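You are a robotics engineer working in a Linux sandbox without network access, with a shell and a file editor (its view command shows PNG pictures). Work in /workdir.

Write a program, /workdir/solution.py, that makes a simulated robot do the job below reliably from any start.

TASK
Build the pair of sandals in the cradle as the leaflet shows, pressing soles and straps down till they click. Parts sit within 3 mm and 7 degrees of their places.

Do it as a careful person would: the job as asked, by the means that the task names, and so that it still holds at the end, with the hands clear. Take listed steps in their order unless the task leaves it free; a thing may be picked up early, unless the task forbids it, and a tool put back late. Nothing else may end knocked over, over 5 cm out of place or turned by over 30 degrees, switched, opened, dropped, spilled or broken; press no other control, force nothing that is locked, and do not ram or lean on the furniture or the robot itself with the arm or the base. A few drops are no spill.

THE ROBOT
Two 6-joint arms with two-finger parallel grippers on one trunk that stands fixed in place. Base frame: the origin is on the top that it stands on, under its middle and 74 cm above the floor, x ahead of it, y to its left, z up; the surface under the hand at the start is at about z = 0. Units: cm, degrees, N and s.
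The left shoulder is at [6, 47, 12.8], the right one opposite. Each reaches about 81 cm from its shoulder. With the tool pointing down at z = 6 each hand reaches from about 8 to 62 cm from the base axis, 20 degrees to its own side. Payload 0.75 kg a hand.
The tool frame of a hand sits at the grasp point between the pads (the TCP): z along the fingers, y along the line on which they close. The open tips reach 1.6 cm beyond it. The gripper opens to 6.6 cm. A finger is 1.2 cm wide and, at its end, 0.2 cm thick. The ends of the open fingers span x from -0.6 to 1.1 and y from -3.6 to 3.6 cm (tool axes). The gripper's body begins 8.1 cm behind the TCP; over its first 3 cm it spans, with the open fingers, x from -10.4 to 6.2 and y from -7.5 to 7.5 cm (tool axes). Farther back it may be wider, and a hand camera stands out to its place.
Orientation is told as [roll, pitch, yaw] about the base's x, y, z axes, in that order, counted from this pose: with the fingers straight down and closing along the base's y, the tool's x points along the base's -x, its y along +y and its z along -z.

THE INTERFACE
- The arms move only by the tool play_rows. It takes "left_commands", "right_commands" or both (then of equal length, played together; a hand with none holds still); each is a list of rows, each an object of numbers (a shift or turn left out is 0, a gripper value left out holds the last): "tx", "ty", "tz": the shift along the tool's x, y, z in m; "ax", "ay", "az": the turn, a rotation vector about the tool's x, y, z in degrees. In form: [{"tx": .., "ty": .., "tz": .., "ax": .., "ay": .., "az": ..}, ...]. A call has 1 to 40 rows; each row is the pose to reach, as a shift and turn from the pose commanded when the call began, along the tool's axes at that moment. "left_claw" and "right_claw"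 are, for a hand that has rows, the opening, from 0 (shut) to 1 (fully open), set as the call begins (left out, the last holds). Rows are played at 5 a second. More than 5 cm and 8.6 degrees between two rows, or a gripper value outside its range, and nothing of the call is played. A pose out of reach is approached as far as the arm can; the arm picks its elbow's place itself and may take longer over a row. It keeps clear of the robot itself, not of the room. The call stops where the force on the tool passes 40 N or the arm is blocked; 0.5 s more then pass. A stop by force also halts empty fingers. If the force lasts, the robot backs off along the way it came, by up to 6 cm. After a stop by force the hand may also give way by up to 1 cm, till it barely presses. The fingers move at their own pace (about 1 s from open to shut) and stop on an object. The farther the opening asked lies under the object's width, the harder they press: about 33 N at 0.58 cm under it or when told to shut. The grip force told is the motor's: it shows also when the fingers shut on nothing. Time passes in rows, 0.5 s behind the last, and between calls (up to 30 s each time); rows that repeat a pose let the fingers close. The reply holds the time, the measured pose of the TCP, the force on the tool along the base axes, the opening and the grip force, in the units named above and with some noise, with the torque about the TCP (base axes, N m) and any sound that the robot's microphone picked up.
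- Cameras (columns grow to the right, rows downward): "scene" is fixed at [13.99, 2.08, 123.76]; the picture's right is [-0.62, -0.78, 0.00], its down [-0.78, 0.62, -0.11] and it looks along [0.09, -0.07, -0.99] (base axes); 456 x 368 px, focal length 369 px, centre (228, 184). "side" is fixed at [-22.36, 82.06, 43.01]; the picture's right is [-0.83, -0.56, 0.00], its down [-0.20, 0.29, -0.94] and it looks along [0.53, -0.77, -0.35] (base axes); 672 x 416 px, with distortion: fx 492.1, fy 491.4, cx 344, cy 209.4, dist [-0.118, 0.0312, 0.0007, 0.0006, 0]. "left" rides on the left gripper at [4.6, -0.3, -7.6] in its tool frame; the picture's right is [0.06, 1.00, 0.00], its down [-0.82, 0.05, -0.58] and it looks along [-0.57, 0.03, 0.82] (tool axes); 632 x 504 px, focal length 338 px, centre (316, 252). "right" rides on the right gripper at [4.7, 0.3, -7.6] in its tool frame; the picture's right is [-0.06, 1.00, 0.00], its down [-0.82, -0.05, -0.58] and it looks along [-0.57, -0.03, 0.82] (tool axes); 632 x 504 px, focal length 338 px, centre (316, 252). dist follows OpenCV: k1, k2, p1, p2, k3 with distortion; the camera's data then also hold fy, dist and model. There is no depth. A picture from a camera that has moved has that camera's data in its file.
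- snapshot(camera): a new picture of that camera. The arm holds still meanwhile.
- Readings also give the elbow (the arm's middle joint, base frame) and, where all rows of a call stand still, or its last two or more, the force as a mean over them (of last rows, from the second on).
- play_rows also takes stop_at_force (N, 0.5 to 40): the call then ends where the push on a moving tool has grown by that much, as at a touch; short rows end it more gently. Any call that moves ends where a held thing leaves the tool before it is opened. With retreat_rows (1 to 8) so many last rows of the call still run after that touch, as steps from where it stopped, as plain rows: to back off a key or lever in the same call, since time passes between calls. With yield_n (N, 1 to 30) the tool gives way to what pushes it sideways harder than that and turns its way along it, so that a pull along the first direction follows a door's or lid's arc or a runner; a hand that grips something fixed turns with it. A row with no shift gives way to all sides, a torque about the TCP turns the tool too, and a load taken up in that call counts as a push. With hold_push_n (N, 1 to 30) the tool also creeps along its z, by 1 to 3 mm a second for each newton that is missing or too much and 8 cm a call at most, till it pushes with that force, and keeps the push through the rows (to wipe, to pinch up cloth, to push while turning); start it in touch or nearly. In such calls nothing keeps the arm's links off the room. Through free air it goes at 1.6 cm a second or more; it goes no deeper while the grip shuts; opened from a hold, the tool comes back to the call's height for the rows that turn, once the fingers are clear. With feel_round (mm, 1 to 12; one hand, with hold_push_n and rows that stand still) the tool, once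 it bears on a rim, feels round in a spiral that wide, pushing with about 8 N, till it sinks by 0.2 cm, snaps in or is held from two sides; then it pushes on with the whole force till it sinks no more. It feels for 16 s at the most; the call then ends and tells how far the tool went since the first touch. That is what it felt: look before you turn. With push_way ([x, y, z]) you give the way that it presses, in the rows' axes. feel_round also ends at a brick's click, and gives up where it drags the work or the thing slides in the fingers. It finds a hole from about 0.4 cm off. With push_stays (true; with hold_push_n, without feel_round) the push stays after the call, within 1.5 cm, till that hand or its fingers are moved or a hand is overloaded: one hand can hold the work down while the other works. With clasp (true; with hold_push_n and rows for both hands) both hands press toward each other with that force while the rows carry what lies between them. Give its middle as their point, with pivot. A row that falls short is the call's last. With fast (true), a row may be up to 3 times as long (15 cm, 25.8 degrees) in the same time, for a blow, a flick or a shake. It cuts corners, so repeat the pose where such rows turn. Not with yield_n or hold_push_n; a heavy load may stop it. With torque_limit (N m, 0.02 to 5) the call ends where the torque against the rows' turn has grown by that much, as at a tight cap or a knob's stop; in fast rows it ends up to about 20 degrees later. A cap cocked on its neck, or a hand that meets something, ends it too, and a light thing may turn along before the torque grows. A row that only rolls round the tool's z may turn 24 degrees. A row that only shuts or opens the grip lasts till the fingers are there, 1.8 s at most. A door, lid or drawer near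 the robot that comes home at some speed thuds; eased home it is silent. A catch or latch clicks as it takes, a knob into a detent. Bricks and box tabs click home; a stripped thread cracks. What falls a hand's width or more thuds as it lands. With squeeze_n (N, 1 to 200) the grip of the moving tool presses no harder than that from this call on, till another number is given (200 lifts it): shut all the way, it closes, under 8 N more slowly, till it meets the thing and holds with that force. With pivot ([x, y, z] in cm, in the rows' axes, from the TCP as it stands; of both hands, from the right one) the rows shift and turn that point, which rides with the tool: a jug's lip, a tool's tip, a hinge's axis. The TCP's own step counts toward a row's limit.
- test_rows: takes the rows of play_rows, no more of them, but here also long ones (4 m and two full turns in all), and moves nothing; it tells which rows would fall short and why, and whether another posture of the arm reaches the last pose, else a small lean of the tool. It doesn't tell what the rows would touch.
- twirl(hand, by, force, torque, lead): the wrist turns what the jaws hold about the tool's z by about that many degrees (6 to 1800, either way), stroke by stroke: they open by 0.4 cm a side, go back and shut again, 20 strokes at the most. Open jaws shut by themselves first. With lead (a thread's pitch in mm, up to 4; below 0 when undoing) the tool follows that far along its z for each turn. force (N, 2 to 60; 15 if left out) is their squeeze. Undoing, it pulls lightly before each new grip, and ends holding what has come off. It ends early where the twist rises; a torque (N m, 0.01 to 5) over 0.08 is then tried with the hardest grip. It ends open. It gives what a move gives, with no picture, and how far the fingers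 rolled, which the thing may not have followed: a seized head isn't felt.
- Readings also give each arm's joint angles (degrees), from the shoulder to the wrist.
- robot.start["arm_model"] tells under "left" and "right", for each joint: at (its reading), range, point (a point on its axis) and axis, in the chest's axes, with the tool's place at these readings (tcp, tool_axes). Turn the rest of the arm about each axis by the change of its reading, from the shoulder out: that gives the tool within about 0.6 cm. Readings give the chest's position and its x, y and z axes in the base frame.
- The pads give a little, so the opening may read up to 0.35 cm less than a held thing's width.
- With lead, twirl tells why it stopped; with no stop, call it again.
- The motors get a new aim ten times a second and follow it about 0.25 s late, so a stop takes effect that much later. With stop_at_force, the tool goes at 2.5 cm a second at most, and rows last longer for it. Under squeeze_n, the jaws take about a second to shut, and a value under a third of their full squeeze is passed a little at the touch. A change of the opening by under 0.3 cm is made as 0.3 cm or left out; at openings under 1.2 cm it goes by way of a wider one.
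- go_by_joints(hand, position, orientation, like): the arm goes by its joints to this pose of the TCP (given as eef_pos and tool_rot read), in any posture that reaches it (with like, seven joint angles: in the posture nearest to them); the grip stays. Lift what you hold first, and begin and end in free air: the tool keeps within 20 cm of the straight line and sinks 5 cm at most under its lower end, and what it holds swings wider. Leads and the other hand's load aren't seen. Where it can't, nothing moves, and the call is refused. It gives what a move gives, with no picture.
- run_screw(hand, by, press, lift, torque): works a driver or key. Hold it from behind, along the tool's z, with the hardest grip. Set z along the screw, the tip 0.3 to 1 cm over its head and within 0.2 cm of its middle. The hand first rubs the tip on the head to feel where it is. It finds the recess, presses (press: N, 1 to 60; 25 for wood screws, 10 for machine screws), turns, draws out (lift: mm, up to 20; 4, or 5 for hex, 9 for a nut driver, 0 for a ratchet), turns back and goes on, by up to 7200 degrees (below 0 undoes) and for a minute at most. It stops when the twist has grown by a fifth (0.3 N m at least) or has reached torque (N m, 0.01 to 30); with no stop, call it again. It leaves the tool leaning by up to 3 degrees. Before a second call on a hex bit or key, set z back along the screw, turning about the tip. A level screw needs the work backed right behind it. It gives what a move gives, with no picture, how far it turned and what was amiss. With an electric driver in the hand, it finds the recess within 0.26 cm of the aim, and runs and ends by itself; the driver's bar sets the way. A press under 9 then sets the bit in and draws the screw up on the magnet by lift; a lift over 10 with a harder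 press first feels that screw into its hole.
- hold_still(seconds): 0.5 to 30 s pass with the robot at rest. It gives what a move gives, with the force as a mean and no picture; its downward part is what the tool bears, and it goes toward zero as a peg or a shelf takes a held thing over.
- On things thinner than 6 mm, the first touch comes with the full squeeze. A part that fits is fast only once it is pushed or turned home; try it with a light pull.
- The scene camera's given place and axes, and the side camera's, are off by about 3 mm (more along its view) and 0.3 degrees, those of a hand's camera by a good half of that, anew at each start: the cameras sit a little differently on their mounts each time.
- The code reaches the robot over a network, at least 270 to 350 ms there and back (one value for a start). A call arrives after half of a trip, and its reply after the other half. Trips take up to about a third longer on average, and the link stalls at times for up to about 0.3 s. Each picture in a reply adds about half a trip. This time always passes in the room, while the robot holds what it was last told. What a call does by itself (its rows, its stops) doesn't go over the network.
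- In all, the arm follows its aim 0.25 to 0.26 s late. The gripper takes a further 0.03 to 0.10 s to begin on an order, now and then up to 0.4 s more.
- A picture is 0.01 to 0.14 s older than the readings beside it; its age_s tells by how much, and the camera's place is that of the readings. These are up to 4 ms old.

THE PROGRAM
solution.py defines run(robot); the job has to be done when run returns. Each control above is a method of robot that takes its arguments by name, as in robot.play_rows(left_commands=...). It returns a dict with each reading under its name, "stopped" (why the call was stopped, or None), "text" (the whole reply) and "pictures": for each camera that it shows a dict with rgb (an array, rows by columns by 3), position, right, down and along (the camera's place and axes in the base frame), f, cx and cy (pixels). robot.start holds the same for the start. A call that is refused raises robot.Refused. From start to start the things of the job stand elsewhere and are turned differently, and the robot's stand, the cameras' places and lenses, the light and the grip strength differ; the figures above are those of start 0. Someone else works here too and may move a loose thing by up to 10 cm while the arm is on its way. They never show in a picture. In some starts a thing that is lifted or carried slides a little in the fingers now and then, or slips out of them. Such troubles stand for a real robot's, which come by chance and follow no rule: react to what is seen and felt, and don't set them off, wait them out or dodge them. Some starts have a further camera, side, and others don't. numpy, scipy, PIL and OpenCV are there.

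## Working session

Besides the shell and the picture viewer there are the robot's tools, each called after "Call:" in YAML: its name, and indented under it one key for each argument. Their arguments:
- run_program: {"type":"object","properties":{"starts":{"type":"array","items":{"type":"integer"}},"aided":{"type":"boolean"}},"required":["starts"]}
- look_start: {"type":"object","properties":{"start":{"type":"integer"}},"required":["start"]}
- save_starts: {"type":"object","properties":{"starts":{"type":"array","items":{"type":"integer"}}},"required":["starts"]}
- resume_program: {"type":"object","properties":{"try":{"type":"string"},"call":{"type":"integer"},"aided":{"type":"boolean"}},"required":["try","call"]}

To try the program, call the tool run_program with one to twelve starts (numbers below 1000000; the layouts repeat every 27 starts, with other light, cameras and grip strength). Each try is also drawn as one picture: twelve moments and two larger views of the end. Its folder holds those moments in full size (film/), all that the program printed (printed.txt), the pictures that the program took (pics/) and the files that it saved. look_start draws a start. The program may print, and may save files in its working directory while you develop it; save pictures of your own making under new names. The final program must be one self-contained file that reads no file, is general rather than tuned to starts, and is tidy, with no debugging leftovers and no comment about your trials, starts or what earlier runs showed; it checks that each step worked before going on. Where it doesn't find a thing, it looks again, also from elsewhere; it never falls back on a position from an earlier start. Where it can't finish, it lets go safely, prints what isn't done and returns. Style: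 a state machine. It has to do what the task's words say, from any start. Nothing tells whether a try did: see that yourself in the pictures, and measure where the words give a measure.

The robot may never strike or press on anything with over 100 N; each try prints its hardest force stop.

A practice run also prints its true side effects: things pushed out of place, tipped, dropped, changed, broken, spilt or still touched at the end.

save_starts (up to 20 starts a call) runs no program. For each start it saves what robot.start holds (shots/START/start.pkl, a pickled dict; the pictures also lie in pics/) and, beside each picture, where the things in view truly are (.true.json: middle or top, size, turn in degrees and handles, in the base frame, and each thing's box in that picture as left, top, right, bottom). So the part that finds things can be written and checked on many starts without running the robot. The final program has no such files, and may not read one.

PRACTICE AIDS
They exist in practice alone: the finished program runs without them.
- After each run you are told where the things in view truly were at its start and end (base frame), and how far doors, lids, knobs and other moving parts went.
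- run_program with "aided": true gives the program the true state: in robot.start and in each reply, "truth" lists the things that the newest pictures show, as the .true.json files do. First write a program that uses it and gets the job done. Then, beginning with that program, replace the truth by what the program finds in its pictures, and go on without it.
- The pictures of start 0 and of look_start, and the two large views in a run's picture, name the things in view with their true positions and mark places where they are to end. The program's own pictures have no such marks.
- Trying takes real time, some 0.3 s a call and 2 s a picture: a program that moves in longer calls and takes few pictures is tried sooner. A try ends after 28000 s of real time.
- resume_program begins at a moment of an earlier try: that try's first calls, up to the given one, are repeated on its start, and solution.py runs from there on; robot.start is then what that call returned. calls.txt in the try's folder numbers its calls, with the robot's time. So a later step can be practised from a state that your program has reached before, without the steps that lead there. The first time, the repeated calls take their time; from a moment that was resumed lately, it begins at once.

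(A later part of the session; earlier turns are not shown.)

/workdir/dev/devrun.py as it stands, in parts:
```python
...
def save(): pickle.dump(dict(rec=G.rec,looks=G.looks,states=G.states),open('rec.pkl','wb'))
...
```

```bash
cd /workdir; python3 -c "
from PIL import Image
import glob,os
fs=sorted(glob.glob('runs/047_start300/pics/*.png'))
print([os.path.basename(f) for f in fs[-75:-38]])
sel=['548_left','556_left','612_right','623_right','644_right','679_left']
W=Image.new('RGB',(632*3,504*2))
for i,s in enumerate(sel):
    W.paste(Image.open(f'runs/047_start300/pics/{s}.png').convert('RGB'),(632*(i%3),504*(i//3)))
W.save('/tmp/m.png')
"
```

```text
['340_left.png', '342_left.png', '346_left.png', '350_left.png', '353_left.png', '364_left.png', '368_left.png', '372_left.png', '375_left.png', '382_left.png', '386_left.png', '401_right.png', '405_right.png', '409_right.png', '412_right.png', '423_right.png', '427_right.png', '431_right.png', '433_right.png', '447_right.png', '451_right.png', '464_right.png', '469_right.png', '473_right.png', '477_right.png', '483_right.png', '485_right.png', '488_right.png', '496_right.png', '503_right.png', '507_right.png', '510_right.png', '520_right.png', '536_left.png', '540_left.png', '544_left.png', '548_left.png']
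```

View /tmp/m.png

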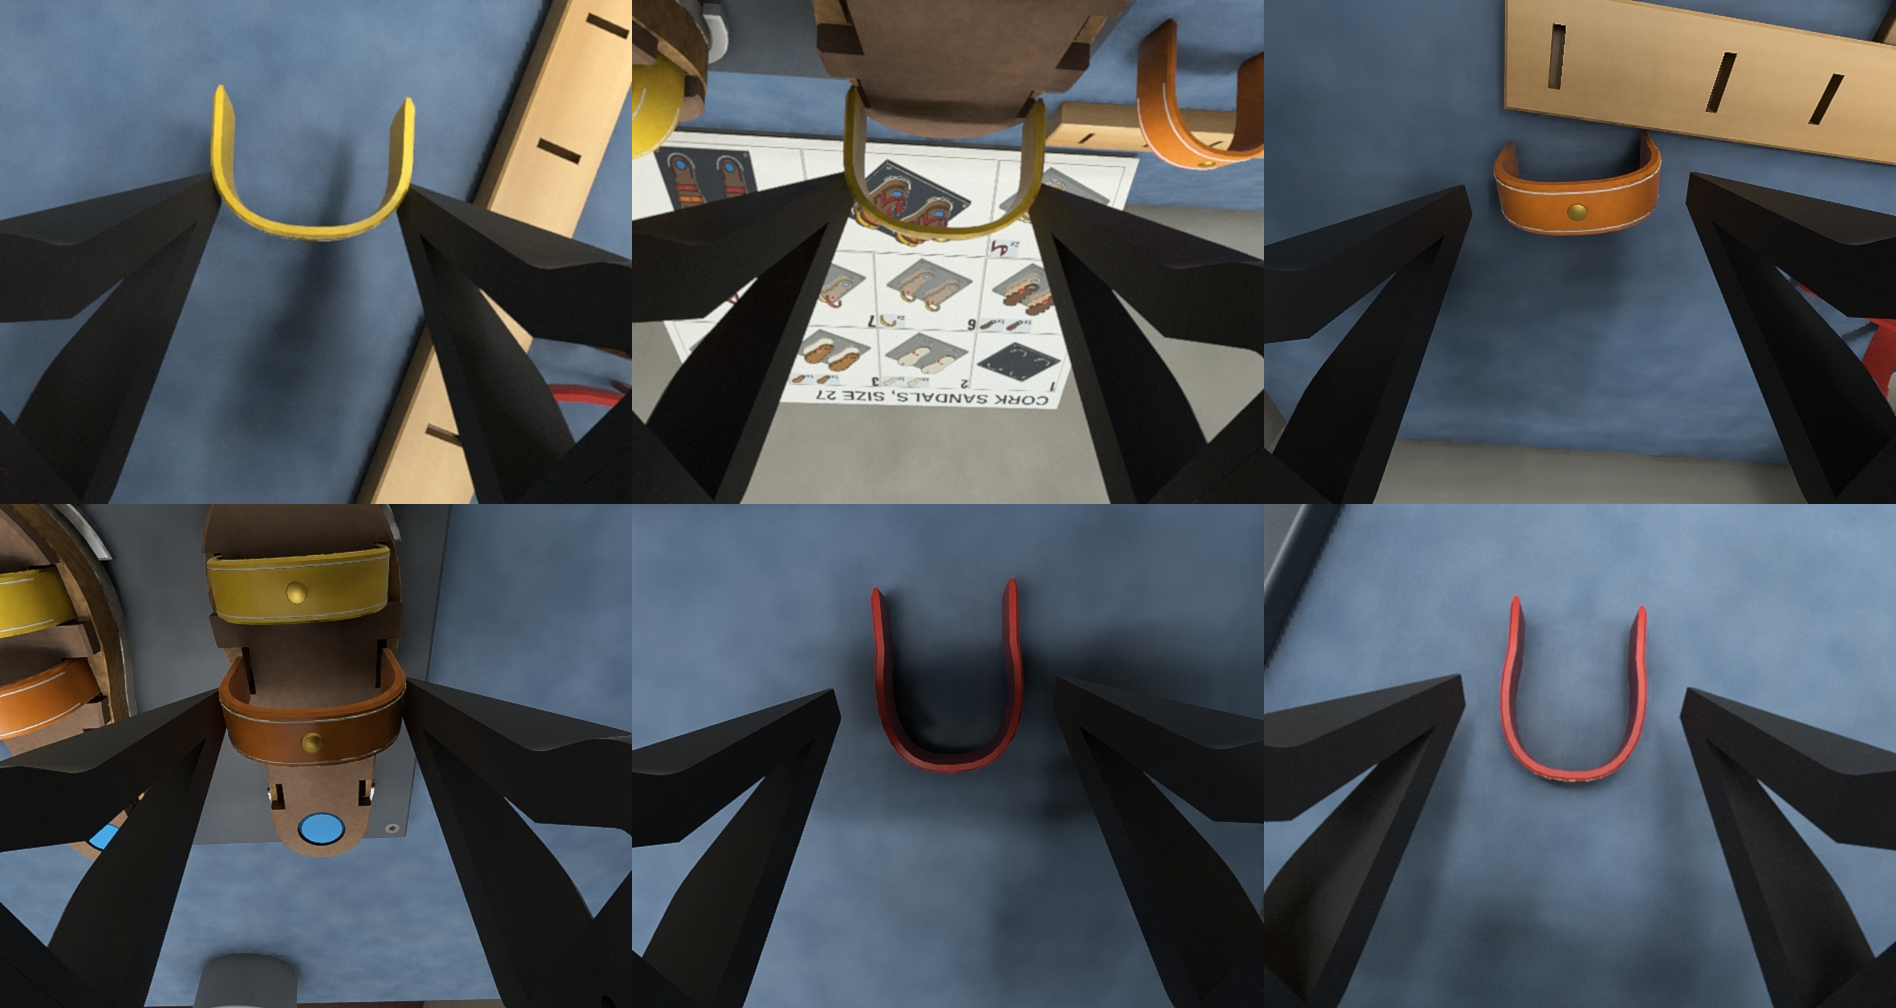

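Call:
run_program:
  starts: [308,309,310,311,312,313,314,315,316,317,318,319]

```text
start 308: the program ran to its end; ended at 1501 s after 751 calls; force stops 0; side effects: none; picture: runs/048_start308/film.png
truly, at the start (base frame, cm): left outsole middle [17.6, 12.5, 0.8], turned 1.0 degrees; heel cushion middle [19.7, 23.3, 0.8], turned 52.0 degrees; right outsole middle [33.8, -24.1, 0.8], turned 162.0 degrees; heel cushion middle [47.2, -54.2, 0.8], turned -131.0 degrees; left cork midsole middle [33.4, 23.1, 0.9], turned -1.0 degrees; left footbed middle [23.7, 37.4, 0.4], turned -20.0 degrees; heel strap middle [29.9, 49.7, 0.9], turned 17.0 degrees; ankle strap middle [46.8, 0.8, 0.8], turned -102.0 degrees; middle strap middle [24.6, 35.8, 1.5], turned -172.0 degrees; toe strap middle [42.9, 47.8, 0.8], turned -27.0 degrees; right cork midsole middle [37.2, -54.4, 0.9], turned -103.0 degrees; right footbed middle [24.4, -39.1, 0.4], turned -6.0 degrees; heel strap middle [23.3, -56.3, 0.9], turned 107.0 degrees; ankle strap middle [10.2, -28.5, 0.8], turned 69.0 degrees; middle strap middle [59.7, -43.7, 0.8], turned 70.0 degrees; toe strap middle [58.4, -30.1, 0.8], turned 163.0 degrees
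truly, at the end (base frame, cm): left outsole middle [32.2, 2.6, 2.0], turned 0.0 degrees; heel cushion middle [25.9, 2.6, 3.4], turned 22.0 degrees; right outsole middle [32.3, -8.6, 2.0], turned 0.0 degrees; heel cushion middle [26.0, -8.7, 3.4], turned 103.0 degrees; left cork midsole middle [32.2, 2.6, 3.0], turned 0.0 degrees; left footbed middle [32.2, 2.6, 3.9], turned 0.0 degrees; heel strap middle [26.3, 2.7, 5.1], turned 1.0 degrees; ankle strap middle [31.5, 2.8, 5.4], turned 180.0 degrees; middle strap middle [34.4, 2.8, 4.9], turned 180.0 degrees; toe strap middle [37.4, 2.5, 4.5], turned -180.0 degrees; right cork midsole middle [32.3, -8.6, 3.0], turned 0.0 degrees; right footbed middle [32.3, -8.6, 3.9], turned 0.0 degrees; heel strap middle [26.4, -8.8, 5.1], turned 0.0 degrees; ankle strap middle [31.6, -8.8, 5.4], turned -180.0 degrees; middle strap middle [34.5, -8.7, 4.9], turned -180.0 degrees; toe strap middle [37.4, -8.4, 4.5], turned -180.0 degrees
Both sandals are built.
Slides in the fingers: 0. Troubles: the middle strap isn't where it was.

start 309: the program ran to its end; ended at 1447 s after 723 calls; force stops 0; side effects: none; picture: runs/048_start309/film.png
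truly, at the start (base frame, cm): left outsole middle [28.1, 8.1, 0.8], turned 0.0 degrees; heel cushion middle [59.3, 18.3, 0.8], turned -163.0 degrees; right outsole middle [31.2, -26.0, 0.8], turned 5.0 degrees; heel cushion middle [42.4, -33.9, 0.8], turned 29.0 degrees; left cork midsole middle [32.5, 19.6, 0.9], turned 11.0 degrees; left footbed middle [33.1, 30.8, 0.4], turned 5.0 degrees; heel strap middle [47.2, 2.8, 1.0], turned -6.0 degrees; ankle strap middle [16.5, -6.6, 0.8], turned -162.0 degrees; middle strap middle [41.4, 33.6, 1.1], turned 24.0 degrees; toe strap middle [47.0, 26.7, 2.0], turned 91.0 degrees; right cork midsole middle [30.7, -35.7, 0.9], turned 0.0 degrees; right footbed middle [26.2, -47.5, 0.4], turned -22.0 degrees; heel strap middle [37.8, -58.2, 0.9], turned -37.0 degrees; ankle strap middle [51.5, -12.3, 0.8], turned 134.0 degrees; middle strap middle [41.6, -47.4, 0.8], turned -64.0 degrees; toe strap middle [55.9, -45.7, 0.8], turned -19.0 degrees
truly, at the end (base frame, cm): left outsole middle [32.3, -2.5, 2.0], turned 0.0 degrees; heel cushion middle [26.0, -2.6, 3.4], turned 111.0 degrees; right outsole middle [32.2, -13.6, 2.0], turned 1.0 degrees; heel cushion middle [26.0, -13.7, 3.4], turned -56.0 degrees; left cork midsole middle [32.3, -2.5, 3.0], turned 1.0 degrees; left footbed middle [32.3, -2.5, 3.9], turned 1.0 degrees; heel strap middle [26.4, -2.4, 5.1], turned 1.0 degrees; ankle strap middle [31.6, -2.3, 5.4], turned -179.0 degrees; middle strap middle [34.5, -2.3, 4.9], turned -180.0 degrees; toe strap middle [37.4, -2.5, 4.5], turned -180.0 degrees; right cork midsole middle [32.2, -13.6, 3.0], turned 1.0 degrees; right footbed middle [32.2, -13.6, 3.9], turned 1.0 degrees; heel strap middle [26.4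, -13.7, 5.1], turned 0.0 degrees; ankle strap middle [31.5, -13.8, 5.4], turned -179.0 degrees; middle strap middle [34.5, -13.7, 4.9], turned -179.0 degrees; toe strap middle [37.4, -13.4, 4.5], turned -180.0 degrees
Both sandals are built.
Slides in the fingers: 1. Troubles: none.

start 310: the program ran to its end; ended at 1456 s after 751 calls; force stops 0; side effects: none; picture: runs/048_start310/film.png
truly, at the start (base frame, cm): left outsole middle [30.0, 14.8, 0.8], turned 0.0 degrees; heel cushion middle [56.3, 35.9, 0.8], turned -63.0 degrees; right outsole middle [30.8, -19.5, 0.8], turned 1.0 degrees; heel cushion middle [58.1, -46.4, 0.8], turned 67.0 degrees; left cork midsole middle [28.9, 24.9, 0.9], turned 10.0 degrees; left footbed middle [32.3, 35.6, 0.4], turned -7.0 degrees; heel strap middle [31.5, 47.7, 0.9], turned -12.0 degrees; ankle strap middle [62.0, 24.0, 0.8], turned -109.0 degrees; middle strap middle [39.7, 38.0, 1.2], turned 76.0 degrees; toe strap middle [27.6, 37.0, 1.5], turned 96.0 degrees; right cork midsole middle [29.4, -30.3, 0.9], turned 2.0 degrees; right footbed middle [31.8, -42.5, 0.4], turned -22.0 degrees; heel strap middle [31.1, -44.9, 1.2], turned -97.0 degrees; ankle strap middle [62.1, -32.6, 0.8], turned 93.0 degrees; middle strap middle [9.3, -28.6, 0.8], turned -9.0 degrees; toe strap middle [42.1, -30.1, 0.8], turned 42.0 degrees
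truly, at the end (base frame, cm): left outsole middle [32.2, 2.5, 2.0], turned 0.0 degrees; heel cushion middle [26.0, 2.6, 3.4], turned -63.0 degrees; right outsole middle [32.3, -8.6, 2.0], turned 0.0 degrees; heel cushion middle [26.0, -8.7, 3.4], turned 26.0 degrees; left cork midsole middle [32.2, 2.5, 3.0], turned 0.0 degrees; left footbed middle [32.2, 2.5, 3.9], turned 0.0 degrees; heel strap middle [26.4, 2.7, 5.1], turned 0.0 degrees; ankle strap middle [31.5, 2.7, 5.4], turned 180.0 degrees; middle strap middle [34.5, 2.7, 4.9], turned 180.0 degrees; toe strap middle [37.4, 2.4, 4.5], turned -180.0 degrees; right cork midsole middle [32.3, -8.6, 3.0], turned 0.0 degrees; right footbed middle [32.3, -8.6, 3.9], turned 0.0 degrees; heel strap middle [26.4, -8.8, 5.1], turned 1.0 degrees; ankle strap middle [31.6, -8.8, 5.4], turned -180.0 degrees; middle strap middle [34.5, -8.7, 4.9], turned -180.0 degrees; toe strap middle [37.4, -8.4, 4.5], turned -179.0 degrees
Both sandals are built.
Slides in the fingers: 1. Troubles: the cork midsole isn't where it was.

start 311: the program ran to its end; ended at 1452 s after 756 calls; force stops 0; side effects: none; picture: runs/048_start311/film.png
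truly, at the start (base frame, cm): left outsole middle [28.7, 14.5, 0.8], turned 7.0 degrees; heel cushion middle [56.8, 36.1, 0.8], turned -41.0 degrees; right outsole middle [23.4, -20.5, 0.8], turned -7.0 degrees; heel cushion middle [25.5, -57.1, 0.8], turned -48.0 degrees; left cork midsole middle [33.0, 24.7, 0.9], turned 6.0 degrees; left footbed middle [30.7, 34.6, 0.4], turned 0.0 degrees; heel strap middle [38.1, 45.0, 0.9], turned -130.0 degrees; ankle strap middle [46.9, 3.3, 0.8], turned 125.0 degrees; toe strap middle [25.1, 48.9, 0.8], turned -53.0 degrees; right cork midsole middle [29.8, -30.1, 0.9], turned -1.0 degrees; right footbed middle [25.9, -45.2, 0.4], turned 5.0 degrees; heel strap middle [31.7, -42.4, 1.2], turned -110.0 degrees; ankle strap middle [39.9, -19.8, 0.8], turned -163.0 degrees; middle strap middle [41.7, -50.6, 0.8], turned -70.0 degrees; toe strap middle [60.9, -45.9, 0.8], turned 59.0 degrees; sandal leaflet middle [63.2, -3.8, 13.3], turned -91.0 degrees
truly, at the end (base frame, cm): left outsole middle [32.1, 2.6, 2.0], turned 0.0 degrees; heel cushion middle [25.9, 2.6, 3.4], turned -52.0 degrees; right outsole middle [32.3, -8.5, 2.0], turned 0.0 degrees; heel cushion middle [26.0, -8.5, 3.4], turned -81.0 degrees; left cork midsole middle [32.1, 2.6, 3.0], turned 0.0 degrees; left footbed middle [32.1, 2.6, 3.9], turned 1.0 degrees; heel strap middle [26.3, 2.7, 5.1], turned 1.0 degrees; ankle strap middle [31.5, 2.8, 5.4], turned -180.0 degrees; middle strap middle [34.4, 2.8, 4.9], turned 180.0 degrees; toe strap middle [37.3, 2.5, 4.5], turned 180.0 degrees; right cork midsole middle [32.3, -8.5, 3.0], turned 0.0 degrees; right footbed middle [32.3, -8.5, 3.9], turned 0.0 degrees; heel strap middle [26.4, -8.7,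 5.1], turned 0.0 degrees; ankle strap middle [31.6, -8.7, 5.4], turned -180.0 degrees; middle strap middle [34.5, -8.7, 4.9], turned 180.0 degrees; toe strap middle [37.4, -8.4, 4.5], turned 179.0 degrees
Both sandals are built.
Slides in the fingers: 0. Troubles: none.

start 312: the program ran to its end; ended at 1318 s after 650 calls; force stops 0; side effects: none; picture: runs/048_start312/film.png
truly, at the start (base frame, cm): left outsole middle [30.7, 14.7, 0.8], turned 0.0 degrees; heel cushion middle [62.3, 18.8, 0.8], turned -146.0 degrees; right outsole middle [28.9, -20.8, 0.8], turned 3.0 degrees; heel cushion middle [59.7, -40.1, 0.8], turned -123.0 degrees; left cork midsole middle [24.1, 23.8, 0.9], turned 177.0 degrees; left footbed middle [25.6, 38.3, 0.4], turned 2.0 degrees; heel strap middle [33.4, 45.3, 0.9], turned 96.0 degrees; ankle strap middle [59.6, 42.3, 0.8], turned 60.0 degrees; middle strap middle [43.0, 16.4, 0.8], turned -1.0 degrees; toe strap middle [49.3, 46.7, 0.8], turned -42.0 degrees; right cork midsole middle [30.2, -31.1, 0.9], turned -5.0 degrees; right footbed middle [27.0, -42.0, 0.4], turned 0.0 degrees; heel strap middle [26.3, -54.0, 0.9], turned 61.0 degrees; ankle strap middle [21.8, -12.9, 2.9], turned 32.0 degrees; middle strap middle [52.5, -41.0, 0.8], turned 65.0 degrees; toe strap middle [35.4, -45.9, 1.2], turned -52.0 degrees
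truly, at the end (base frame, cm): left outsole middle [32.3, 2.5, 2.0], turned 0.0 degrees; heel cushion middle [26.0, 2.6, 3.4], turned -102.0 degrees; right outsole middle [32.2, -8.6, 2.0], turned 0.0 degrees; heel cushion middle [25.9, -8.7, 3.4], turned 93.0 degrees; left cork midsole middle [32.3, 2.5, 3.0], turned 0.0 degrees; left footbed middle [32.3, 2.5, 3.9], turned 0.0 degrees; heel strap middle [26.4, 2.6, 5.1], turned 0.0 degrees; ankle strap middle [31.6, 2.7, 5.4], turned 180.0 degrees; middle strap middle [34.5, 2.7, 4.9], turned -180.0 degrees; toe strap middle [37.4, 2.4, 4.5], turned 180.0 degrees; right cork midsole middle [32.2, -8.6, 3.0], turned 0.0 degrees; right footbed middle [32.2, -8.6, 3.9], turned 0.0 degrees; heel strap middle [26.4, -8.8, 5.1], turned 0.0 degrees; ankle strap middle [31.5, -8.8, 5.4], turned -180.0 degrees; middle strap middle [34.5, -8.8, 4.9], turned 180.0 degrees; toe strap middle [37.4, -8.5, 4.5], turned -179.0 degrees
Both sandals are built.
Slides in the fingers: 0. Troubles: none.

start 313: the program ran to its end; ended at 1816 s after 978 calls; force stops 0; side effects: none; picture: runs/048_start313/film.png
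truly, at the start (base frame, cm): left outsole middle [58.5, 34.9, 0.8], turned 109.0 degrees; heel cushion middle [18.8, 47.6, 0.8], turned 71.0 degrees; right outsole middle [23.4, -21.0, 0.8], turned -4.0 degrees; heel cushion middle [34.8, -49.5, 0.8], turned -130.0 degrees; left cork midsole middle [12.7, 22.0, 0.9], turned 166.0 degrees; left footbed middle [33.4, 29.5, 0.4], turned -6.0 degrees; heel strap middle [45.1, 10.9, 1.6], turned 140.0 degrees; ankle strap middle [36.1, 28.9, 1.5], turned 177.0 degrees; middle strap middle [28.9, 16.1, 0.8], turned -88.0 degrees; toe strap middle [29.5, 42.2, 0.8], turned 14.0 degrees; right cork midsole middle [31.8, -30.9, 0.9], turned 5.0 degrees; right footbed middle [29.2, -40.2, 0.4], turned -1.0 degrees; heel strap middle [27.5, -43.2, 1.1], turned -7.0 degrees; ankle strap middle [63.8, -32.9, 0.8], turned -28.0 degrees; middle strap middle [52.4, -35.2, 0.8], turned -97.0 degrees; toe strap middle [42.4, -52.0, 0.8], turned 166.0 degrees
truly, at the end (base frame, cm): left outsole middle [32.2, 2.5, 2.0], turned 0.0 degrees; heel cushion middle [25.9, 2.5, 3.4], turned -56.0 degrees; right outsole middle [32.3, -8.5, 2.0], turned 0.0 degrees; heel cushion middle [26.0, -8.6, 3.4], turned -156.0 degrees; left cork midsole middle [32.2, 2.5, 3.0], turned 0.0 degrees; left footbed middle [32.2, 2.5, 3.9], turned 0.0 degrees; heel strap middle [26.3, 2.6, 5.1], turned 1.0 degrees; ankle strap middle [31.5, 2.7, 5.4], turned 180.0 degrees; middle strap middle [34.4, 2.7, 4.9], turned -180.0 degrees; toe strap middle [37.3, 2.4, 4.5], turned 180.0 degrees; right cork midsole middle [32.3, -8.5, 3.0], turned 0.0 degrees; right footbed middle [32.3, -8.6, 3.9], turned 0.0 degrees; heel strap middle [26.4, -8.7,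 5.1], turned 0.0 degrees; ankle strap middle [31.6, -8.8, 5.4], turned 180.0 degrees; middle strap middle [34.5, -8.7, 4.9], turned -180.0 degrees; toe strap middle [37.4, -8.4, 4.5], turned -180.0 degrees
Both sandals are built.
Slides in the fingers: 0. Troubles: no loose toe strap shows; the middle strap isn't where it was; the middle strap isn't where it was.

start 314: the program ran to its end; ended at 1568 s after 810 calls; force stops 0; side effects: none; picture: runs/048_start314/film.png
truly, at the start (base frame, cm): left outsole middle [27.3, 13.9, 0.8], turned 8.0 degrees; heel cushion middle [30.8, 41.7, 0.8], turned -170.0 degrees; right outsole middle [23.1, -20.2, 0.8], turned -171.0 degrees; heel cushion middle [42.8, -54.2, 0.8], turned -121.0 degrees; left cork midsole middle [30.4, 23.8, 0.9], turned -1.0 degrees; left footbed middle [30.7, 34.6, 0.4], turned 0.0 degrees; heel strap middle [28.2, 48.0, 0.9], turned 10.0 degrees; ankle strap middle [40.2, 48.8, 0.8], turned -68.0 degrees; middle strap middle [56.8, 31.5, 0.8], turned -153.0 degrees; toe strap middle [25.0, 32.7, 1.4], turned -105.0 degrees; right cork midsole middle [21.4, -31.0, 0.9], turned -5.0 degrees; right footbed middle [34.0, -44.6, 0.4], turned 4.0 degrees; heel strap middle [64.3, -25.1, 0.9], turned -28.0 degrees; ankle strap middle [46.3, -4.8, 0.8], turned 133.0 degrees; middle strap middle [37.8, -33.7, 0.8], turned -108.0 degrees; toe strap middle [24.5, -48.1, 1.2], turned -160.0 degrees
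truly, at the end (base frame, cm): left outsole middle [32.1, 2.6, 2.0], turned 0.0 degrees; heel cushion middle [25.9, 2.7, 3.4], turned 41.0 degrees; right outsole middle [32.2, -8.6, 2.0], turned 0.0 degrees; heel cushion middle [26.0, -8.6, 3.4], turned 123.0 degrees; left cork midsole middle [32.1, 2.6, 3.0], turned 0.0 degrees; left footbed middle [32.1, 2.6, 3.9], turned -1.0 degrees; heel strap middle [26.3, 2.8, 5.1], turned 0.0 degrees; ankle strap middle [31.5, 2.8, 5.4], turned 179.0 degrees; middle strap middle [34.4, 2.7, 4.9], turned 179.0 degrees; toe strap middle [37.3, 2.4, 4.5], turned 179.0 degrees; right cork midsole middle [32.2, -8.6, 3.0], turned 0.0 degrees; right footbed middle [32.2, -8.6, 3.9], turned 0.0 degrees; heel strap middle [26.4, -8.7, 5.1], turned -1.0 degrees; ankle strap middle [31.5, -8.8, 5.4], turned 180.0 degrees; middle strap middle [34.5, -8.8, 4.9], turned -180.0 degrees; toe strap middle [37.4, -8.5, 4.5], turned -180.0 degrees
Both sandals are built.
Slides in the fingers: 0. Troubles: the middle strap isn't where it was; the middle strap isn't where it was.

start 315: the program ran to its end; ended at 1429 s after 715 calls; force stops 0; side effects: none; picture: runs/048_start315/film.png
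truly, at the start (base frame, cm): left outsole middle [23.8, 19.5, 0.8], turned -120.0 degrees; heel cushion middle [40.9, 47.9, 0.8], turned 22.0 degrees; right outsole middle [30.5, -20.4, 0.8], turned 8.0 degrees; heel cushion middle [8.0, -17.1, 0.8], turned -42.0 degrees; left cork midsole middle [47.4, -4.4, 0.9], turned 90.0 degrees; left footbed middle [20.2, 35.5, 0.4], turned -4.0 degrees; heel strap middle [30.5, 35.3, 1.0], turned -102.0 degrees; ankle strap middle [37.5, 23.7, 0.8], turned -9.0 degrees; middle strap middle [36.0, 42.2, 0.8], turned 144.0 degrees; toe strap middle [54.3, 21.4, 0.8], turned 169.0 degrees; right cork midsole middle [30.3, -30.5, 0.9], turned -2.0 degrees; right footbed middle [32.3, -40.0, 0.4], turned 3.0 degrees; heel strap middle [37.9, -48.3, 0.9], turned -173.0 degrees; ankle strap middle [11.8, -2.4, 0.8], turned 179.0 degrees; middle strap middle [65.3, -41.2, 0.8], turned -88.0 degrees; toe strap middle [54.7, -34.7, 0.8], turned 30.0 degrees
truly, at the end (base frame, cm): left outsole middle [32.2, 2.5, 2.0], turned 0.0 degrees; heel cushion middle [26.0, 2.5, 3.4], turned -124.0 degrees; right outsole middle [32.1, -8.6, 2.0], turned 0.0 degrees; heel cushion middle [25.9, -8.7, 3.4], turned -168.0 degrees; left cork midsole middle [32.2, 2.5, 3.0], turned 0.0 degrees; left footbed middle [32.2, 2.6, 3.9], turned 0.0 degrees; heel strap middle [26.3, 2.6, 5.1], turned 1.0 degrees; ankle strap middle [31.5, 2.8, 5.4], turned -180.0 degrees; middle strap middle [34.4, 2.7, 4.9], turned -180.0 degrees; toe strap middle [37.3, 2.5, 4.5], turned -180.0 degrees; right cork midsole middle [32.1, -8.6, 3.0], turned 0.0 degrees; right footbed middle [32.1, -8.6, 3.9], turned 1.0 degrees; heel strap middle [26.3, -8.7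, 5.1], turned 0.0 degrees; ankle strap middle [31.5, -8.8, 5.4], turned -180.0 degrees; middle strap middle [34.4, -8.7, 4.9], turned -180.0 degrees; toe strap middle [37.3, -8.4, 4.5], turned -179.0 degrees
Both sandals are built.
Slides in the fingers: 0. Troubles: the middle strap isn't where it was.

start 316: the program ran to its end; ended at 1464 s after 731 calls; force stops 0; side effects: none; picture: runs/048_start316/film.png
truly, at the start (base frame, cm): left outsole middle [31.2, 13.1, 0.8], turned -7.0 degrees; heel cushion middle [21.0, 47.0, 0.8], turned -169.0 degrees; right outsole middle [30.7, -20.8, 0.8], turned 0.0 degrees; heel cushion middle [40.0, -50.4, 0.8], turned -5.0 degrees; left cork midsole middle [23.6, 24.5, 0.9], turned -3.0 degrees; left footbed middle [27.6, 37.1, 0.4], turned 26.0 degrees; heel strap middle [43.3, 41.7, 0.9], turned 93.0 degrees; ankle strap middle [65.3, 28.4, 0.8], turned -63.0 degrees; middle strap middle [48.2, 1.7, 0.8], turned -89.0 degrees; toe strap middle [33.8, 40.9, 1.3], turned 11.0 degrees; right cork midsole middle [19.4, -30.6, 0.9], turned -1.0 degrees; right footbed middle [24.5, -42.9, 0.4], turned -10.0 degrees; heel strap middle [24.1, -56.0, 0.9], turned 152.0 degrees; ankle strap middle [39.2, -31.5, 0.8], turned -89.0 degrees; middle strap middle [25.6, -43.3, 1.5], turned 169.0 degrees; toe strap middle [58.0, -37.0, 0.8], turned -113.0 degrees
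truly, at the end (base frame, cm): left outsole middle [32.2, 2.5, 2.0], turned 0.0 degrees; heel cushion middle [26.0, 2.7, 3.4], turned 135.0 degrees; right outsole middle [32.2, -8.5, 2.0], turned 0.0 degrees; heel cushion middle [26.0, -8.6, 3.4], turned -21.0 degrees; left cork midsole middle [32.2, 2.5, 3.0], turned 0.0 degrees; left footbed middle [32.2, 2.5, 3.9], turned 0.0 degrees; heel strap middle [26.4, 2.7, 5.1], turned 1.0 degrees; ankle strap middle [31.5, 2.8, 5.4], turned 179.0 degrees; middle strap middle [34.5, 2.7, 4.9], turned 179.0 degrees; toe strap middle [37.4, 2.4, 4.5], turned -180.0 degrees; right cork midsole middle [32.2, -8.5, 3.0], turned 0.0 degrees; right footbed middle [32.2, -8.5, 3.9], turned 0.0 degrees; heel strap middle [26.4, -8.6, 5.1], turned 0.0 degrees; ankle strap middle [31.6, -8.7, 5.4], turned 180.0 degrees; middle strap middle [34.5, -8.7, 4.9], turned -179.0 degrees; toe strap middle [37.4, -8.4, 4.5], turned -180.0 degrees
Both sandals are built.
Slides in the fingers: 1. Troubles: none.

start 317: the program ran to its end; ended at 1839 s after 970 calls; force stops 0; side effects: none; picture: runs/048_start317/film.png
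truly, at the start (base frame, cm): left outsole middle [46.2, 42.7, 0.8], turned 171.0 degrees; heel cushion middle [58.6, 25.5, 0.8], turned -17.0 degrees; right outsole middle [28.6, -25.8, 0.8], turned 175.0 degrees; heel cushion middle [12.4, -34.5, 0.8], turned 173.0 degrees; left cork midsole middle [23.1, 12.5, 0.9], turned 135.0 degrees; left footbed middle [27.5, 27.1, 0.4], turned 7.0 degrees; heel strap middle [21.8, 39.4, 0.9], turned 11.0 degrees; ankle strap middle [54.2, 17.3, 0.8], turned -160.0 degrees; middle strap middle [36.8, 10.0, 0.8], turned 168.0 degrees; toe strap middle [28.1, 31.1, 1.2], turned 89.0 degrees; right cork midsole middle [30.7, -35.7, 0.9], turned 0.0 degrees; right footbed middle [30.5, -46.1, 0.4], turned -5.0 degrees; heel strap middle [47.6, -13.0, 0.9], turned -145.0 degrees; ankle strap middle [47.6, -6.5, 0.8], turned 16.0 degrees; middle strap middle [16.3, -58.5, 0.8], turned 159.0 degrees; toe strap middle [24.7, -59.9, 0.8], turned 33.0 degrees
truly, at the end (base frame, cm): left outsole middle [32.2, -2.4, 2.0], turned 0.0 degrees; heel cushion middle [26.0, -2.3, 3.4], turned 173.0 degrees; right outsole middle [32.2, -13.6, 2.0], turned 0.0 degrees; heel cushion middle [25.9, -13.6, 3.4], turned 43.0 degrees; left cork midsole middle [32.2, -2.4, 3.0], turned 0.0 degrees; left footbed middle [32.2, -2.4, 3.9], turned 0.0 degrees; heel strap middle [26.4, -2.3, 5.1], turned 1.0 degrees; ankle strap middle [31.5, -2.2, 5.4], turned 179.0 degrees; middle strap middle [34.5, -2.2, 4.9], turned 179.0 degrees; toe strap middle [37.4, -2.5, 4.5], turned 179.0 degrees; right cork midsole middle [32.2, -13.6, 3.0], turned 0.0 degrees; right footbed middle [32.2, -13.6, 3.9], turned 1.0 degrees; heel strap middle [26.3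, -13.7, 5.1], turned 0.0 degrees; ankle strap middle [31.5, -13.8, 5.4], turned -179.0 degrees; middle strap middle [34.4, -13.7, 4.9], turned -179.0 degrees; toe strap middle [37.3, -13.4, 4.5], turned 0.0 degrees
Both sandals are built.
Slides in the fingers: 2. Troubles: stopped in row 16 (right hand): the held thing left the tool; the commanded pose is now the measured one; the toe strap isn't in the fingers; the middle strap isn't where it was; no loose middle strap shows.

start 318: the program ran to its end; ended at 1390 s after 706 calls; force stops 0; side effects: none; picture: runs/048_start318/film.png
truly, at the start (base frame, cm): left outsole middle [30.7, 14.7, 0.8], turned 0.0 degrees; heel cushion middle [32.8, 50.7, 0.8], turned -88.0 degrees; right outsole middle [29.5, -18.8, 0.8], turned 173.0 degrees; heel cushion middle [53.3, -45.4, 0.8], turned 10.0 degrees; left cork midsole middle [24.4, 24.2, 0.9], turned -5.0 degrees; left footbed middle [25.1, 35.0, 0.4], turned 12.0 degrees; heel strap middle [43.0, 14.3, 0.9], turned 86.0 degrees; ankle strap middle [60.3, 36.3, 0.8], turned 20.0 degrees; middle strap middle [17.2, 7.9, 0.8], turned -156.0 degrees; toe strap middle [53.4, 34.3, 0.8], turned -156.0 degrees; right cork midsole middle [28.9, -30.2, 0.9], turned -5.0 degrees; right footbed middle [30.8, -40.7, 0.4], turned -2.0 degrees; heel strap middle [33.0, -56.7, 0.9], turned -28.0 degrees; ankle strap middle [36.1, -48.4, 0.8], turned 132.0 degrees; middle strap middle [29.2, -44.3, 1.2], turned -127.0 degrees; toe strap middle [43.3, -24.6, 0.8], turned 30.0 degrees
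truly, at the end (base frame, cm): left outsole middle [32.2, 2.6, 2.0], turned 0.0 degrees; heel cushion middle [26.0, 2.6, 3.4], turned 123.0 degrees; right outsole middle [32.2, -8.5, 2.0], turned 0.0 degrees; heel cushion middle [26.0, -8.6, 3.4], turned 9.0 degrees; left cork midsole middle [32.2, 2.6, 3.0], turned 0.0 degrees; left footbed middle [32.2, 2.6, 3.9], turned 0.0 degrees; heel strap middle [26.3, 2.8, 5.1], turned 0.0 degrees; ankle strap middle [31.5, 2.8, 5.4], turned 179.0 degrees; middle strap middle [34.4, 2.8, 4.9], turned 180.0 degrees; toe strap middle [37.3, 2.5, 4.5], turned 179.0 degrees; right cork midsole middle [32.2, -8.5, 3.0], turned 0.0 degrees; right footbed middle [32.2, -8.5, 3.9], turned 0.0 degrees; heel strap middle [26.3, -8.6, 5.1], turned 0.0 degrees; ankle strap middle [31.5, -8.7, 5.4], turned -180.0 degrees; middle strap middle [34.4, -8.7, 4.9], turned 180.0 degrees; toe strap middle [37.3, -8.4, 4.5], turned 180.0 degrees
Both sandals are built.
Slides in the fingers: 0. Troubles: none.

start 319: the program ran to its end; ended at 1439 s after 718 calls; force stops 0; side effects: none; picture: runs/048_start319/film.png
truly, at the start (base frame, cm): left outsole middle [30.7, 14.7, 0.8], turned 0.0 degrees; heel cushion middle [39.8, 23.2, 0.8], turned 0.0 degrees; right outsole middle [48.0, -3.9, 0.8], turned 88.0 degrees; heel cushion middle [42.8, -52.5, 0.8], turned 176.0 degrees; left cork midsole middle [20.5, 23.3, 0.9], turned 2.0 degrees; left footbed middle [31.4, 33.6, 0.4], turned 7.0 degrees; heel strap middle [32.2, 47.0, 0.9], turned -81.0 degrees; ankle strap middle [43.2, 45.9, 0.8], turned 107.0 degrees; middle strap middle [26.8, 34.7, 1.5], turned 120.0 degrees; toe strap middle [15.6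, 31.6, 0.8], turned 90.0 degrees; right cork midsole middle [31.2, -24.8, 0.9], turned 7.0 degrees; right footbed middle [31.1, -37.7, 0.4], turned 1.0 degrees; heel strap middle [33.3, -45.8, 0.9], turned -141.0 degrees; ankle strap middle [19.9, -37.5, 1.1], turned -176.0 degrees; middle strap middle [42.5, -58.6, 0.8], turned 130.0 degrees; toe strap middle [34.5, -55.8, 0.8], turned -71.0 degrees
truly, at the end (base frame, cm): left outsole middle [32.2, 2.6, 2.0], turned 0.0 degrees; heel cushion middle [25.9, 2.6, 3.4], turned -14.0 degrees; right outsole middle [32.2, -8.6, 2.0], turned 0.0 degrees; heel cushion middle [26.0, -8.7, 3.4], turned 31.0 degrees; left cork midsole middle [32.2, 2.6, 3.0], turned 0.0 degrees; left footbed middle [32.2, 2.6, 3.9], turned 0.0 degrees; heel strap middle [26.3, 2.7, 5.1], turned 1.0 degrees; ankle strap middle [31.5, 2.8, 5.4], turned 180.0 degrees; middle strap middle [34.4, 2.8, 4.9], turned 180.0 degrees; toe strap middle [37.3, 2.5, 4.5], turned 180.0 degrees; right cork midsole middle [32.2, -8.6, 3.0], turned 0.0 degrees; right footbed middle [32.2, -8.6, 3.9], turned 1.0 degrees; heel strap middle [26.4, -8.8, 5.1], turned 0.0 degrees; ankle strap middle [31.6, -8.8, 5.4], turned -179.0 degrees; middle strap middle [34.5, -8.7, 4.9], turned -180.0 degrees; toe strap middle [37.4, -8.4, 4.5], turned -179.0 degrees
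Both sandals are built.
Slides in the fingers: 0. Troubles: none.
```

View /workdir/runs/048_start317/film.png

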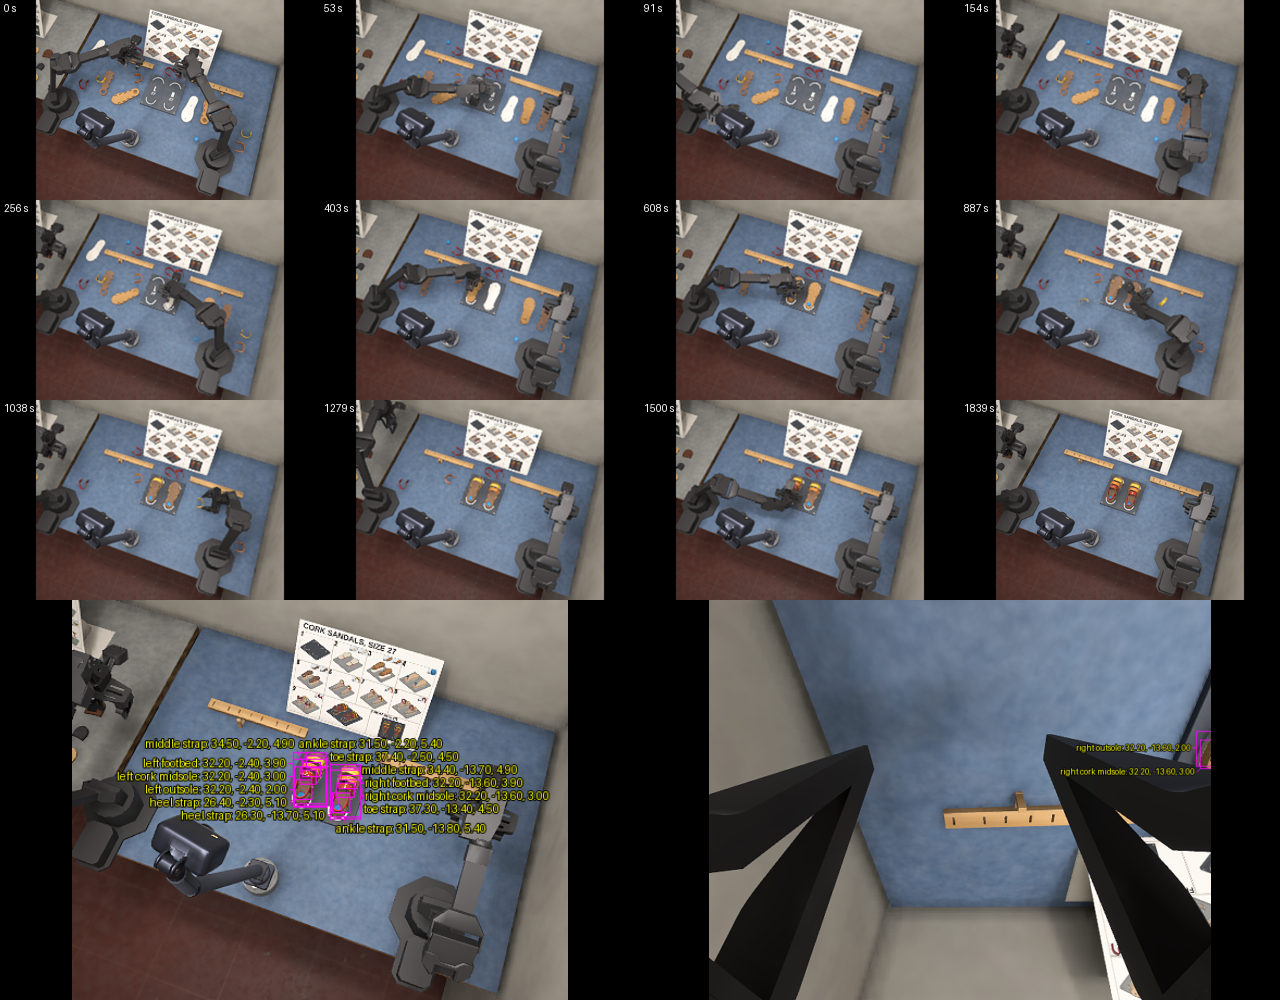

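```bash
cd /workdir; grep -n -i -E "open\(|pickle|np\.load|imread|imwrite|truth|\.save|debug|TODO|trial|start [0-9]|run [0-9]|practice|aided|sleep" solution.py; echo ---; grep -n -E "^(import|from) " solution.py; echo ---; grep -n "print(" solution.py; python3 -m pyflakes solution.py 2>&1 | head; sed -n 1,40p solution.py
```

```text
---
5:import itertools
6:from dataclasses import dataclass, replace
7:from functools import cache, cached_property
9:import cv2
10:import numpy as np
11:from numpy.linalg import inv, norm
12:from scipy.interpolate import CubicSpline
13:from scipy.spatial import ConvexHull
14:from scipy.spatial.transform import Rotation
---
2004:        print(f"Not done: {', '.join(missing)}." if missing else "Both sandals are built.")
2005:        print(f"Slides in the fingers: {self.slides}. Troubles: {'; '.join(self.troubles) or 'none'}.")
python3.13: No module named pyflakes
"""Builds the pair of sandals in the cradle, in the order of the leaflet.

Lengths are in cm and angles in degrees. A pose is a 4 x 4 matrix.
"""
import itertools
from dataclasses import dataclass, replace
from functools import cache, cached_property

import cv2
import numpy as np
from numpy.linalg import inv, norm
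from scipy.interpolate import CubicSpline
from scipy.spatial import ConvexHull
from scipy.spatial.transform import Rotation


class Trouble(Exception):
    """A step didn't work out."""


# ------------------------------------------------------------------ geometry

X, Y, Z = 0, 1, 2


def spin(axis, degrees):
    angle = np.radians(degrees)
    i, j = (axis + 1) % 3, (axis + 2) % 3
    pose = np.zeros(np.shape(angle) + (4, 4))
    pose[..., 3, 3] = pose[..., axis, axis] = 1
    pose[..., i, i] = pose[..., j, j] = np.cos(angle)
    pose[..., j, i], pose[..., i, j] = np.sin(angle), -np.sin(angle)
    return pose


def shift(x=0.0, y=0.0, z=0.0):
    pose = np.tile(np.eye(4), np.broadcast(x, y, z).shape + (1, 1))
    pose[..., X, 3], pose[..., Y, 3], pose[..., Z, 3] = x, y, z
    return pose
```

Call:
run_program:
  starts: [320,321,322,323]

```text
start 320: the program ran to its end; ended at 1590 s after 795 calls; force stops 0; side effects: none; picture: runs/049_start320/film.png
truly, at the start (base frame, cm): left outsole middle [27.8, 14.6, 0.8], turned 9.0 degrees; heel cushion middle [63.1, 29.0, 0.8], turned 38.0 degrees; right outsole middle [28.2, -21.0, 0.8], turned -7.0 degrees; heel cushion middle [39.7, -30.2, 0.8], turned 143.0 degrees; left cork midsole middle [30.7, 24.6, 0.9], turned 0.0 degrees; left footbed middle [27.0, 38.7, 0.4], turned -14.0 degrees; heel strap middle [56.8, 41.9, 0.9], turned -160.0 degrees; ankle strap middle [30.6, 40.8, 1.2], turned 108.0 degrees; middle strap middle [21.1, 37.6, 1.2], turned -154.0 degrees; toe strap middle [52.8, 32.1, 0.8], turned 25.0 degrees; right cork midsole middle [16.2, -30.9, 0.9], turned 1.0 degrees; right footbed middle [25.0, -44.2, 0.4], turned 15.0 degrees; heel strap middle [37.6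, -42.6, 0.9], turned -15.0 degrees; ankle strap middle [58.3, -40.3, 0.8], turned 22.0 degrees; middle strap middle [57.6, -26.1, 0.8], turned 43.0 degrees; toe strap middle [22.5, -43.7, 1.4], turned 146.0 degrees
truly, at the end (base frame, cm): left outsole middle [32.2, 2.6, 2.0], turned 0.0 degrees; heel cushion middle [25.9, 2.7, 3.4], turned -80.0 degrees; right outsole middle [32.2, -8.6, 2.0], turned 0.0 degrees; heel cushion middle [26.0, -8.7, 3.4], turned 113.0 degrees; left cork midsole middle [32.2, 2.6, 3.0], turned 0.0 degrees; left footbed middle [32.2, 2.6, 3.9], turned 0.0 degrees; heel strap middle [26.4, 2.7, 5.1], turned 0.0 degrees; ankle strap middle [31.5, 2.8, 5.4], turned 179.0 degrees; middle strap middle [34.4, 2.8, 4.9], turned 180.0 degrees; toe strap middle [37.4, 2.5, 4.5], turned 180.0 degrees; right cork midsole middle [32.2, -8.6, 3.0], turned 1.0 degrees; right footbed middle [32.2, -8.6, 3.9], turned 1.0 degrees; heel strap middle [26.4, -8.8, 5.1], turned 1.0 degrees; ankle strap middle [31.6, -8.8, 5.4], turned -180.0 degrees; middle strap middle [34.5, -8.7, 4.9], turned -180.0 degrees; toe strap middle [37.4, -8.4, 4.5], turned -179.0 degrees
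Both sandals are built.
Slides in the fingers: 0. Troubles: the middle strap isn't where it was.

start 321: the program ran to its end; ended at 1756 s after 911 calls; force stops 0; side effects: none; picture: runs/049_start321/film.png
truly, at the start (base frame, cm): left outsole middle [28.9, 13.0, 0.8], turned 0.0 degrees; heel cushion middle [18.7, 53.1, 0.8], turned -87.0 degrees; right outsole middle [25.2, -20.9, 0.8], turned -3.0 degrees; heel cushion middle [42.1, -18.3, 0.8], turned 16.0 degrees; left cork midsole middle [26.1, 23.8, 0.9], turned -8.0 degrees; left footbed middle [30.0, 39.0, 0.4], turned 32.0 degrees; heel strap middle [58.2, 43.8, 0.9], turned 176.0 degrees; ankle strap middle [40.8, 38.8, 0.8], turned -100.0 degrees; middle strap middle [43.4, 6.3, 2.4], turned 24.0 degrees; toe strap middle [39.5, 27.4, 0.8], turned -176.0 degrees; right cork midsole middle [30.7, -30.7, 0.9], turned 0.0 degrees; right footbed middle [24.8, -40.7, 0.4], turned 3.0 degrees; heel strap middle [32.6, -55.1, 0.9], turned 39.0 degrees; ankle strap middle [15.7, -30.1, 0.8], turned -161.0 degrees; middle strap middle [29.3, -40.6, 1.5], turned -127.0 degrees; toe strap middle [21.6, -48.5, 0.8], turned -105.0 degrees
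truly, at the end (base frame, cm): left outsole middle [32.3, 2.6, 2.0], turned 0.0 degrees; heel cushion middle [26.0, 2.7, 3.4], turned -90.0 degrees; right outsole middle [32.1, -8.6, 2.0], turned 0.0 degrees; heel cushion middle [25.9, -8.6, 3.4], turned -166.0 degrees; left cork midsole middle [32.3, 2.6, 3.0], turned 0.0 degrees; left footbed middle [32.3, 2.6, 3.9], turned -1.0 degrees; heel strap middle [26.4, 2.8, 5.1], turned 0.0 degrees; ankle strap middle [31.6, 2.8, 5.4], turned 180.0 degrees; middle strap middle [34.5, 2.8, 4.9], turned 179.0 degrees; toe strap middle [37.4, 2.4, 4.5], turned 180.0 degrees; right cork midsole middle [32.1, -8.6, 3.0], turned 0.0 degrees; right footbed middle [32.1, -8.6, 3.9], turned 0.0 degrees; heel strap middle [26.3, -8.7, 5.1], turned 0.0 degrees; ankle strap middle [31.5, -8.8, 5.4], turned 180.0 degrees; middle strap middle [34.4, -8.7, 4.9], turned -180.0 degrees; toe strap middle [37.3, -8.4, 4.5], turned 180.0 degrees
Both sandals are built.
Slides in the fingers: 1. Troubles: no loose heel cushion shows; the ankle strap isn't where it was.

start 322: the program ran to its end; ended at 1479 s after 778 calls; force stops 0; side effects: none; picture: runs/049_start322/film.png
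truly, at the start (base frame, cm): left outsole middle [22.9, 13.7, 0.8], turned 18.0 degrees; heel cushion middle [23.6, 45.1, 0.8], turned -86.0 degrees; right outsole middle [26.0, -20.0, 0.8], turned -17.0 degrees; heel cushion middle [57.9, -47.9, 0.8], turned 21.0 degrees; left cork midsole middle [30.7, 24.6, 0.9], turned 0.0 degrees; left footbed middle [32.9, 35.9, 0.4], turned 14.0 degrees; heel strap middle [58.8, 23.0, 0.9], turned -176.0 degrees; ankle strap middle [37.6, 16.1, 0.8], turned -3.0 degrees; middle strap middle [25.6, 38.2, 1.2], turned 111.0 degrees; toe strap middle [59.0, 28.7, 0.8], turned -61.0 degrees; right cork midsole middle [29.2, -31.5, 0.9], turned 5.0 degrees; right footbed middle [27.7, -45.3, 0.4], turned 24.0 degrees; heel strap middle [53.7, -29.3, 0.9], turned -80.0 degrees; ankle strap middle [59.8, -38.9, 0.8], turned -48.0 degrees; middle strap middle [42.4, -55.5, 0.8], turned 42.0 degrees; toe strap middle [42.2, -27.2, 0.8], turned 39.0 degrees
truly, at the end (base frame, cm): left outsole middle [32.2, 2.6, 2.0], turned 0.0 degrees; heel cushion middle [26.0, 2.7, 3.4], turned -59.0 degrees; right outsole middle [32.2, -8.6, 2.0], turned 0.0 degrees; heel cushion middle [25.9, -8.6, 3.4], turned -110.0 degrees; left cork midsole middle [32.2, 2.6, 3.0], turned 0.0 degrees; left footbed middle [32.2, 2.6, 3.9], turned 0.0 degrees; heel strap middle [26.4, 2.8, 5.1], turned 0.0 degrees; ankle strap middle [31.5, 2.8, 5.4], turned 180.0 degrees; middle strap middle [34.5, 2.8, 4.9], turned 180.0 degrees; toe strap middle [37.4, 2.5, 4.5], turned 180.0 degrees; right cork midsole middle [32.2, -8.6, 3.0], turned 0.0 degrees; right footbed middle [32.2, -8.6, 3.9], turned 0.0 degrees; heel strap middle [26.3, -8.7, 5.1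], turned -1.0 degrees; ankle strap middle [31.5, -8.8, 5.4], turned -180.0 degrees; middle strap middle [34.4, -8.8, 4.9], turned -180.0 degrees; toe strap middle [37.3, -8.5, 4.5], turned -180.0 degrees
Both sandals are built.
Slides in the fingers: 1. Troubles: the middle strap isn't where it was.

start 323: the program ran to its end; ended at 1750 s after 911 calls; force stops 0; side effects: none; picture: runs/049_start323/film.png
truly, at the start (base frame, cm): left outsole middle [21.6, 14.0, 0.8], turned 4.0 degrees; heel cushion middle [14.0, 34.4, 0.8], turned 160.0 degrees; right outsole middle [21.1, -19.8, 0.8], turned -18.0 degrees; heel cushion middle [27.5, -55.6, 0.8], turned -1.0 degrees; left cork midsole middle [16.4, 25.4, 0.9], turned -1.0 degrees; left footbed middle [34.4, 35.6, 0.4], turned 1.0 degrees; heel strap middle [38.4, 46.8, 0.9], turned -135.0 degrees; ankle strap middle [56.3, 37.3, 0.8], turned -116.0 degrees; middle strap middle [42.7, 18.7, 0.8], turned -74.0 degrees; toe strap middle [35.4, 35.2, 1.5], turned -141.0 degrees; right cork midsole middle [27.6, -31.4, 0.9], turned 5.0 degrees; right footbed middle [31.5, -43.6, 0.4], turned -6.0 degrees; heel strap middle [42.8, -57.3, 0.9], turned 75.0 degrees; ankle strap middle [46.8, 5.2, 0.8], turned -118.0 degrees; middle strap middle [47.6, -12.3, 0.8], turned 138.0 degrees; toe strap middle [63.4, -39.1, 0.8], turned -117.0 degrees
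truly, at the end (base frame, cm): left outsole middle [32.2, 2.6, 2.0], turned 0.0 degrees; heel cushion middle [25.9, 2.7, 3.4], turned 11.0 degrees; right outsole middle [32.2, -8.6, 2.0], turned 0.0 degrees; heel cushion middle [25.9, -8.7, 3.4], turned -66.0 degrees; left cork midsole middle [32.2, 2.6, 3.0], turned 0.0 degrees; left footbed middle [32.2, 2.6, 3.9], turned 0.0 degrees; heel strap middle [26.3, 2.7, 5.1], turned 1.0 degrees; ankle strap middle [31.5, 2.8, 5.4], turned 180.0 degrees; middle strap middle [34.4, 2.8, 4.9], turned 180.0 degrees; toe strap middle [37.3, 2.5, 4.5], turned 180.0 degrees; right cork midsole middle [32.2, -8.6, 3.0], turned 0.0 degrees; right footbed middle [32.2, -8.6, 3.9], turned 0.0 degrees; heel strap middle [26.3, -8.8, 5.1], turned 0.0 degrees; ankle strap middle [31.5, -8.8, 5.4], turned 180.0 degrees; middle strap middle [34.4, -8.8, 4.9], turned 179.0 degrees; toe strap middle [37.3, -8.5, 4.5], turned 180.0 degrees
Both sandals are built.
Slides in the fingers: 0. Troubles: the footbed isn't where it was.
```

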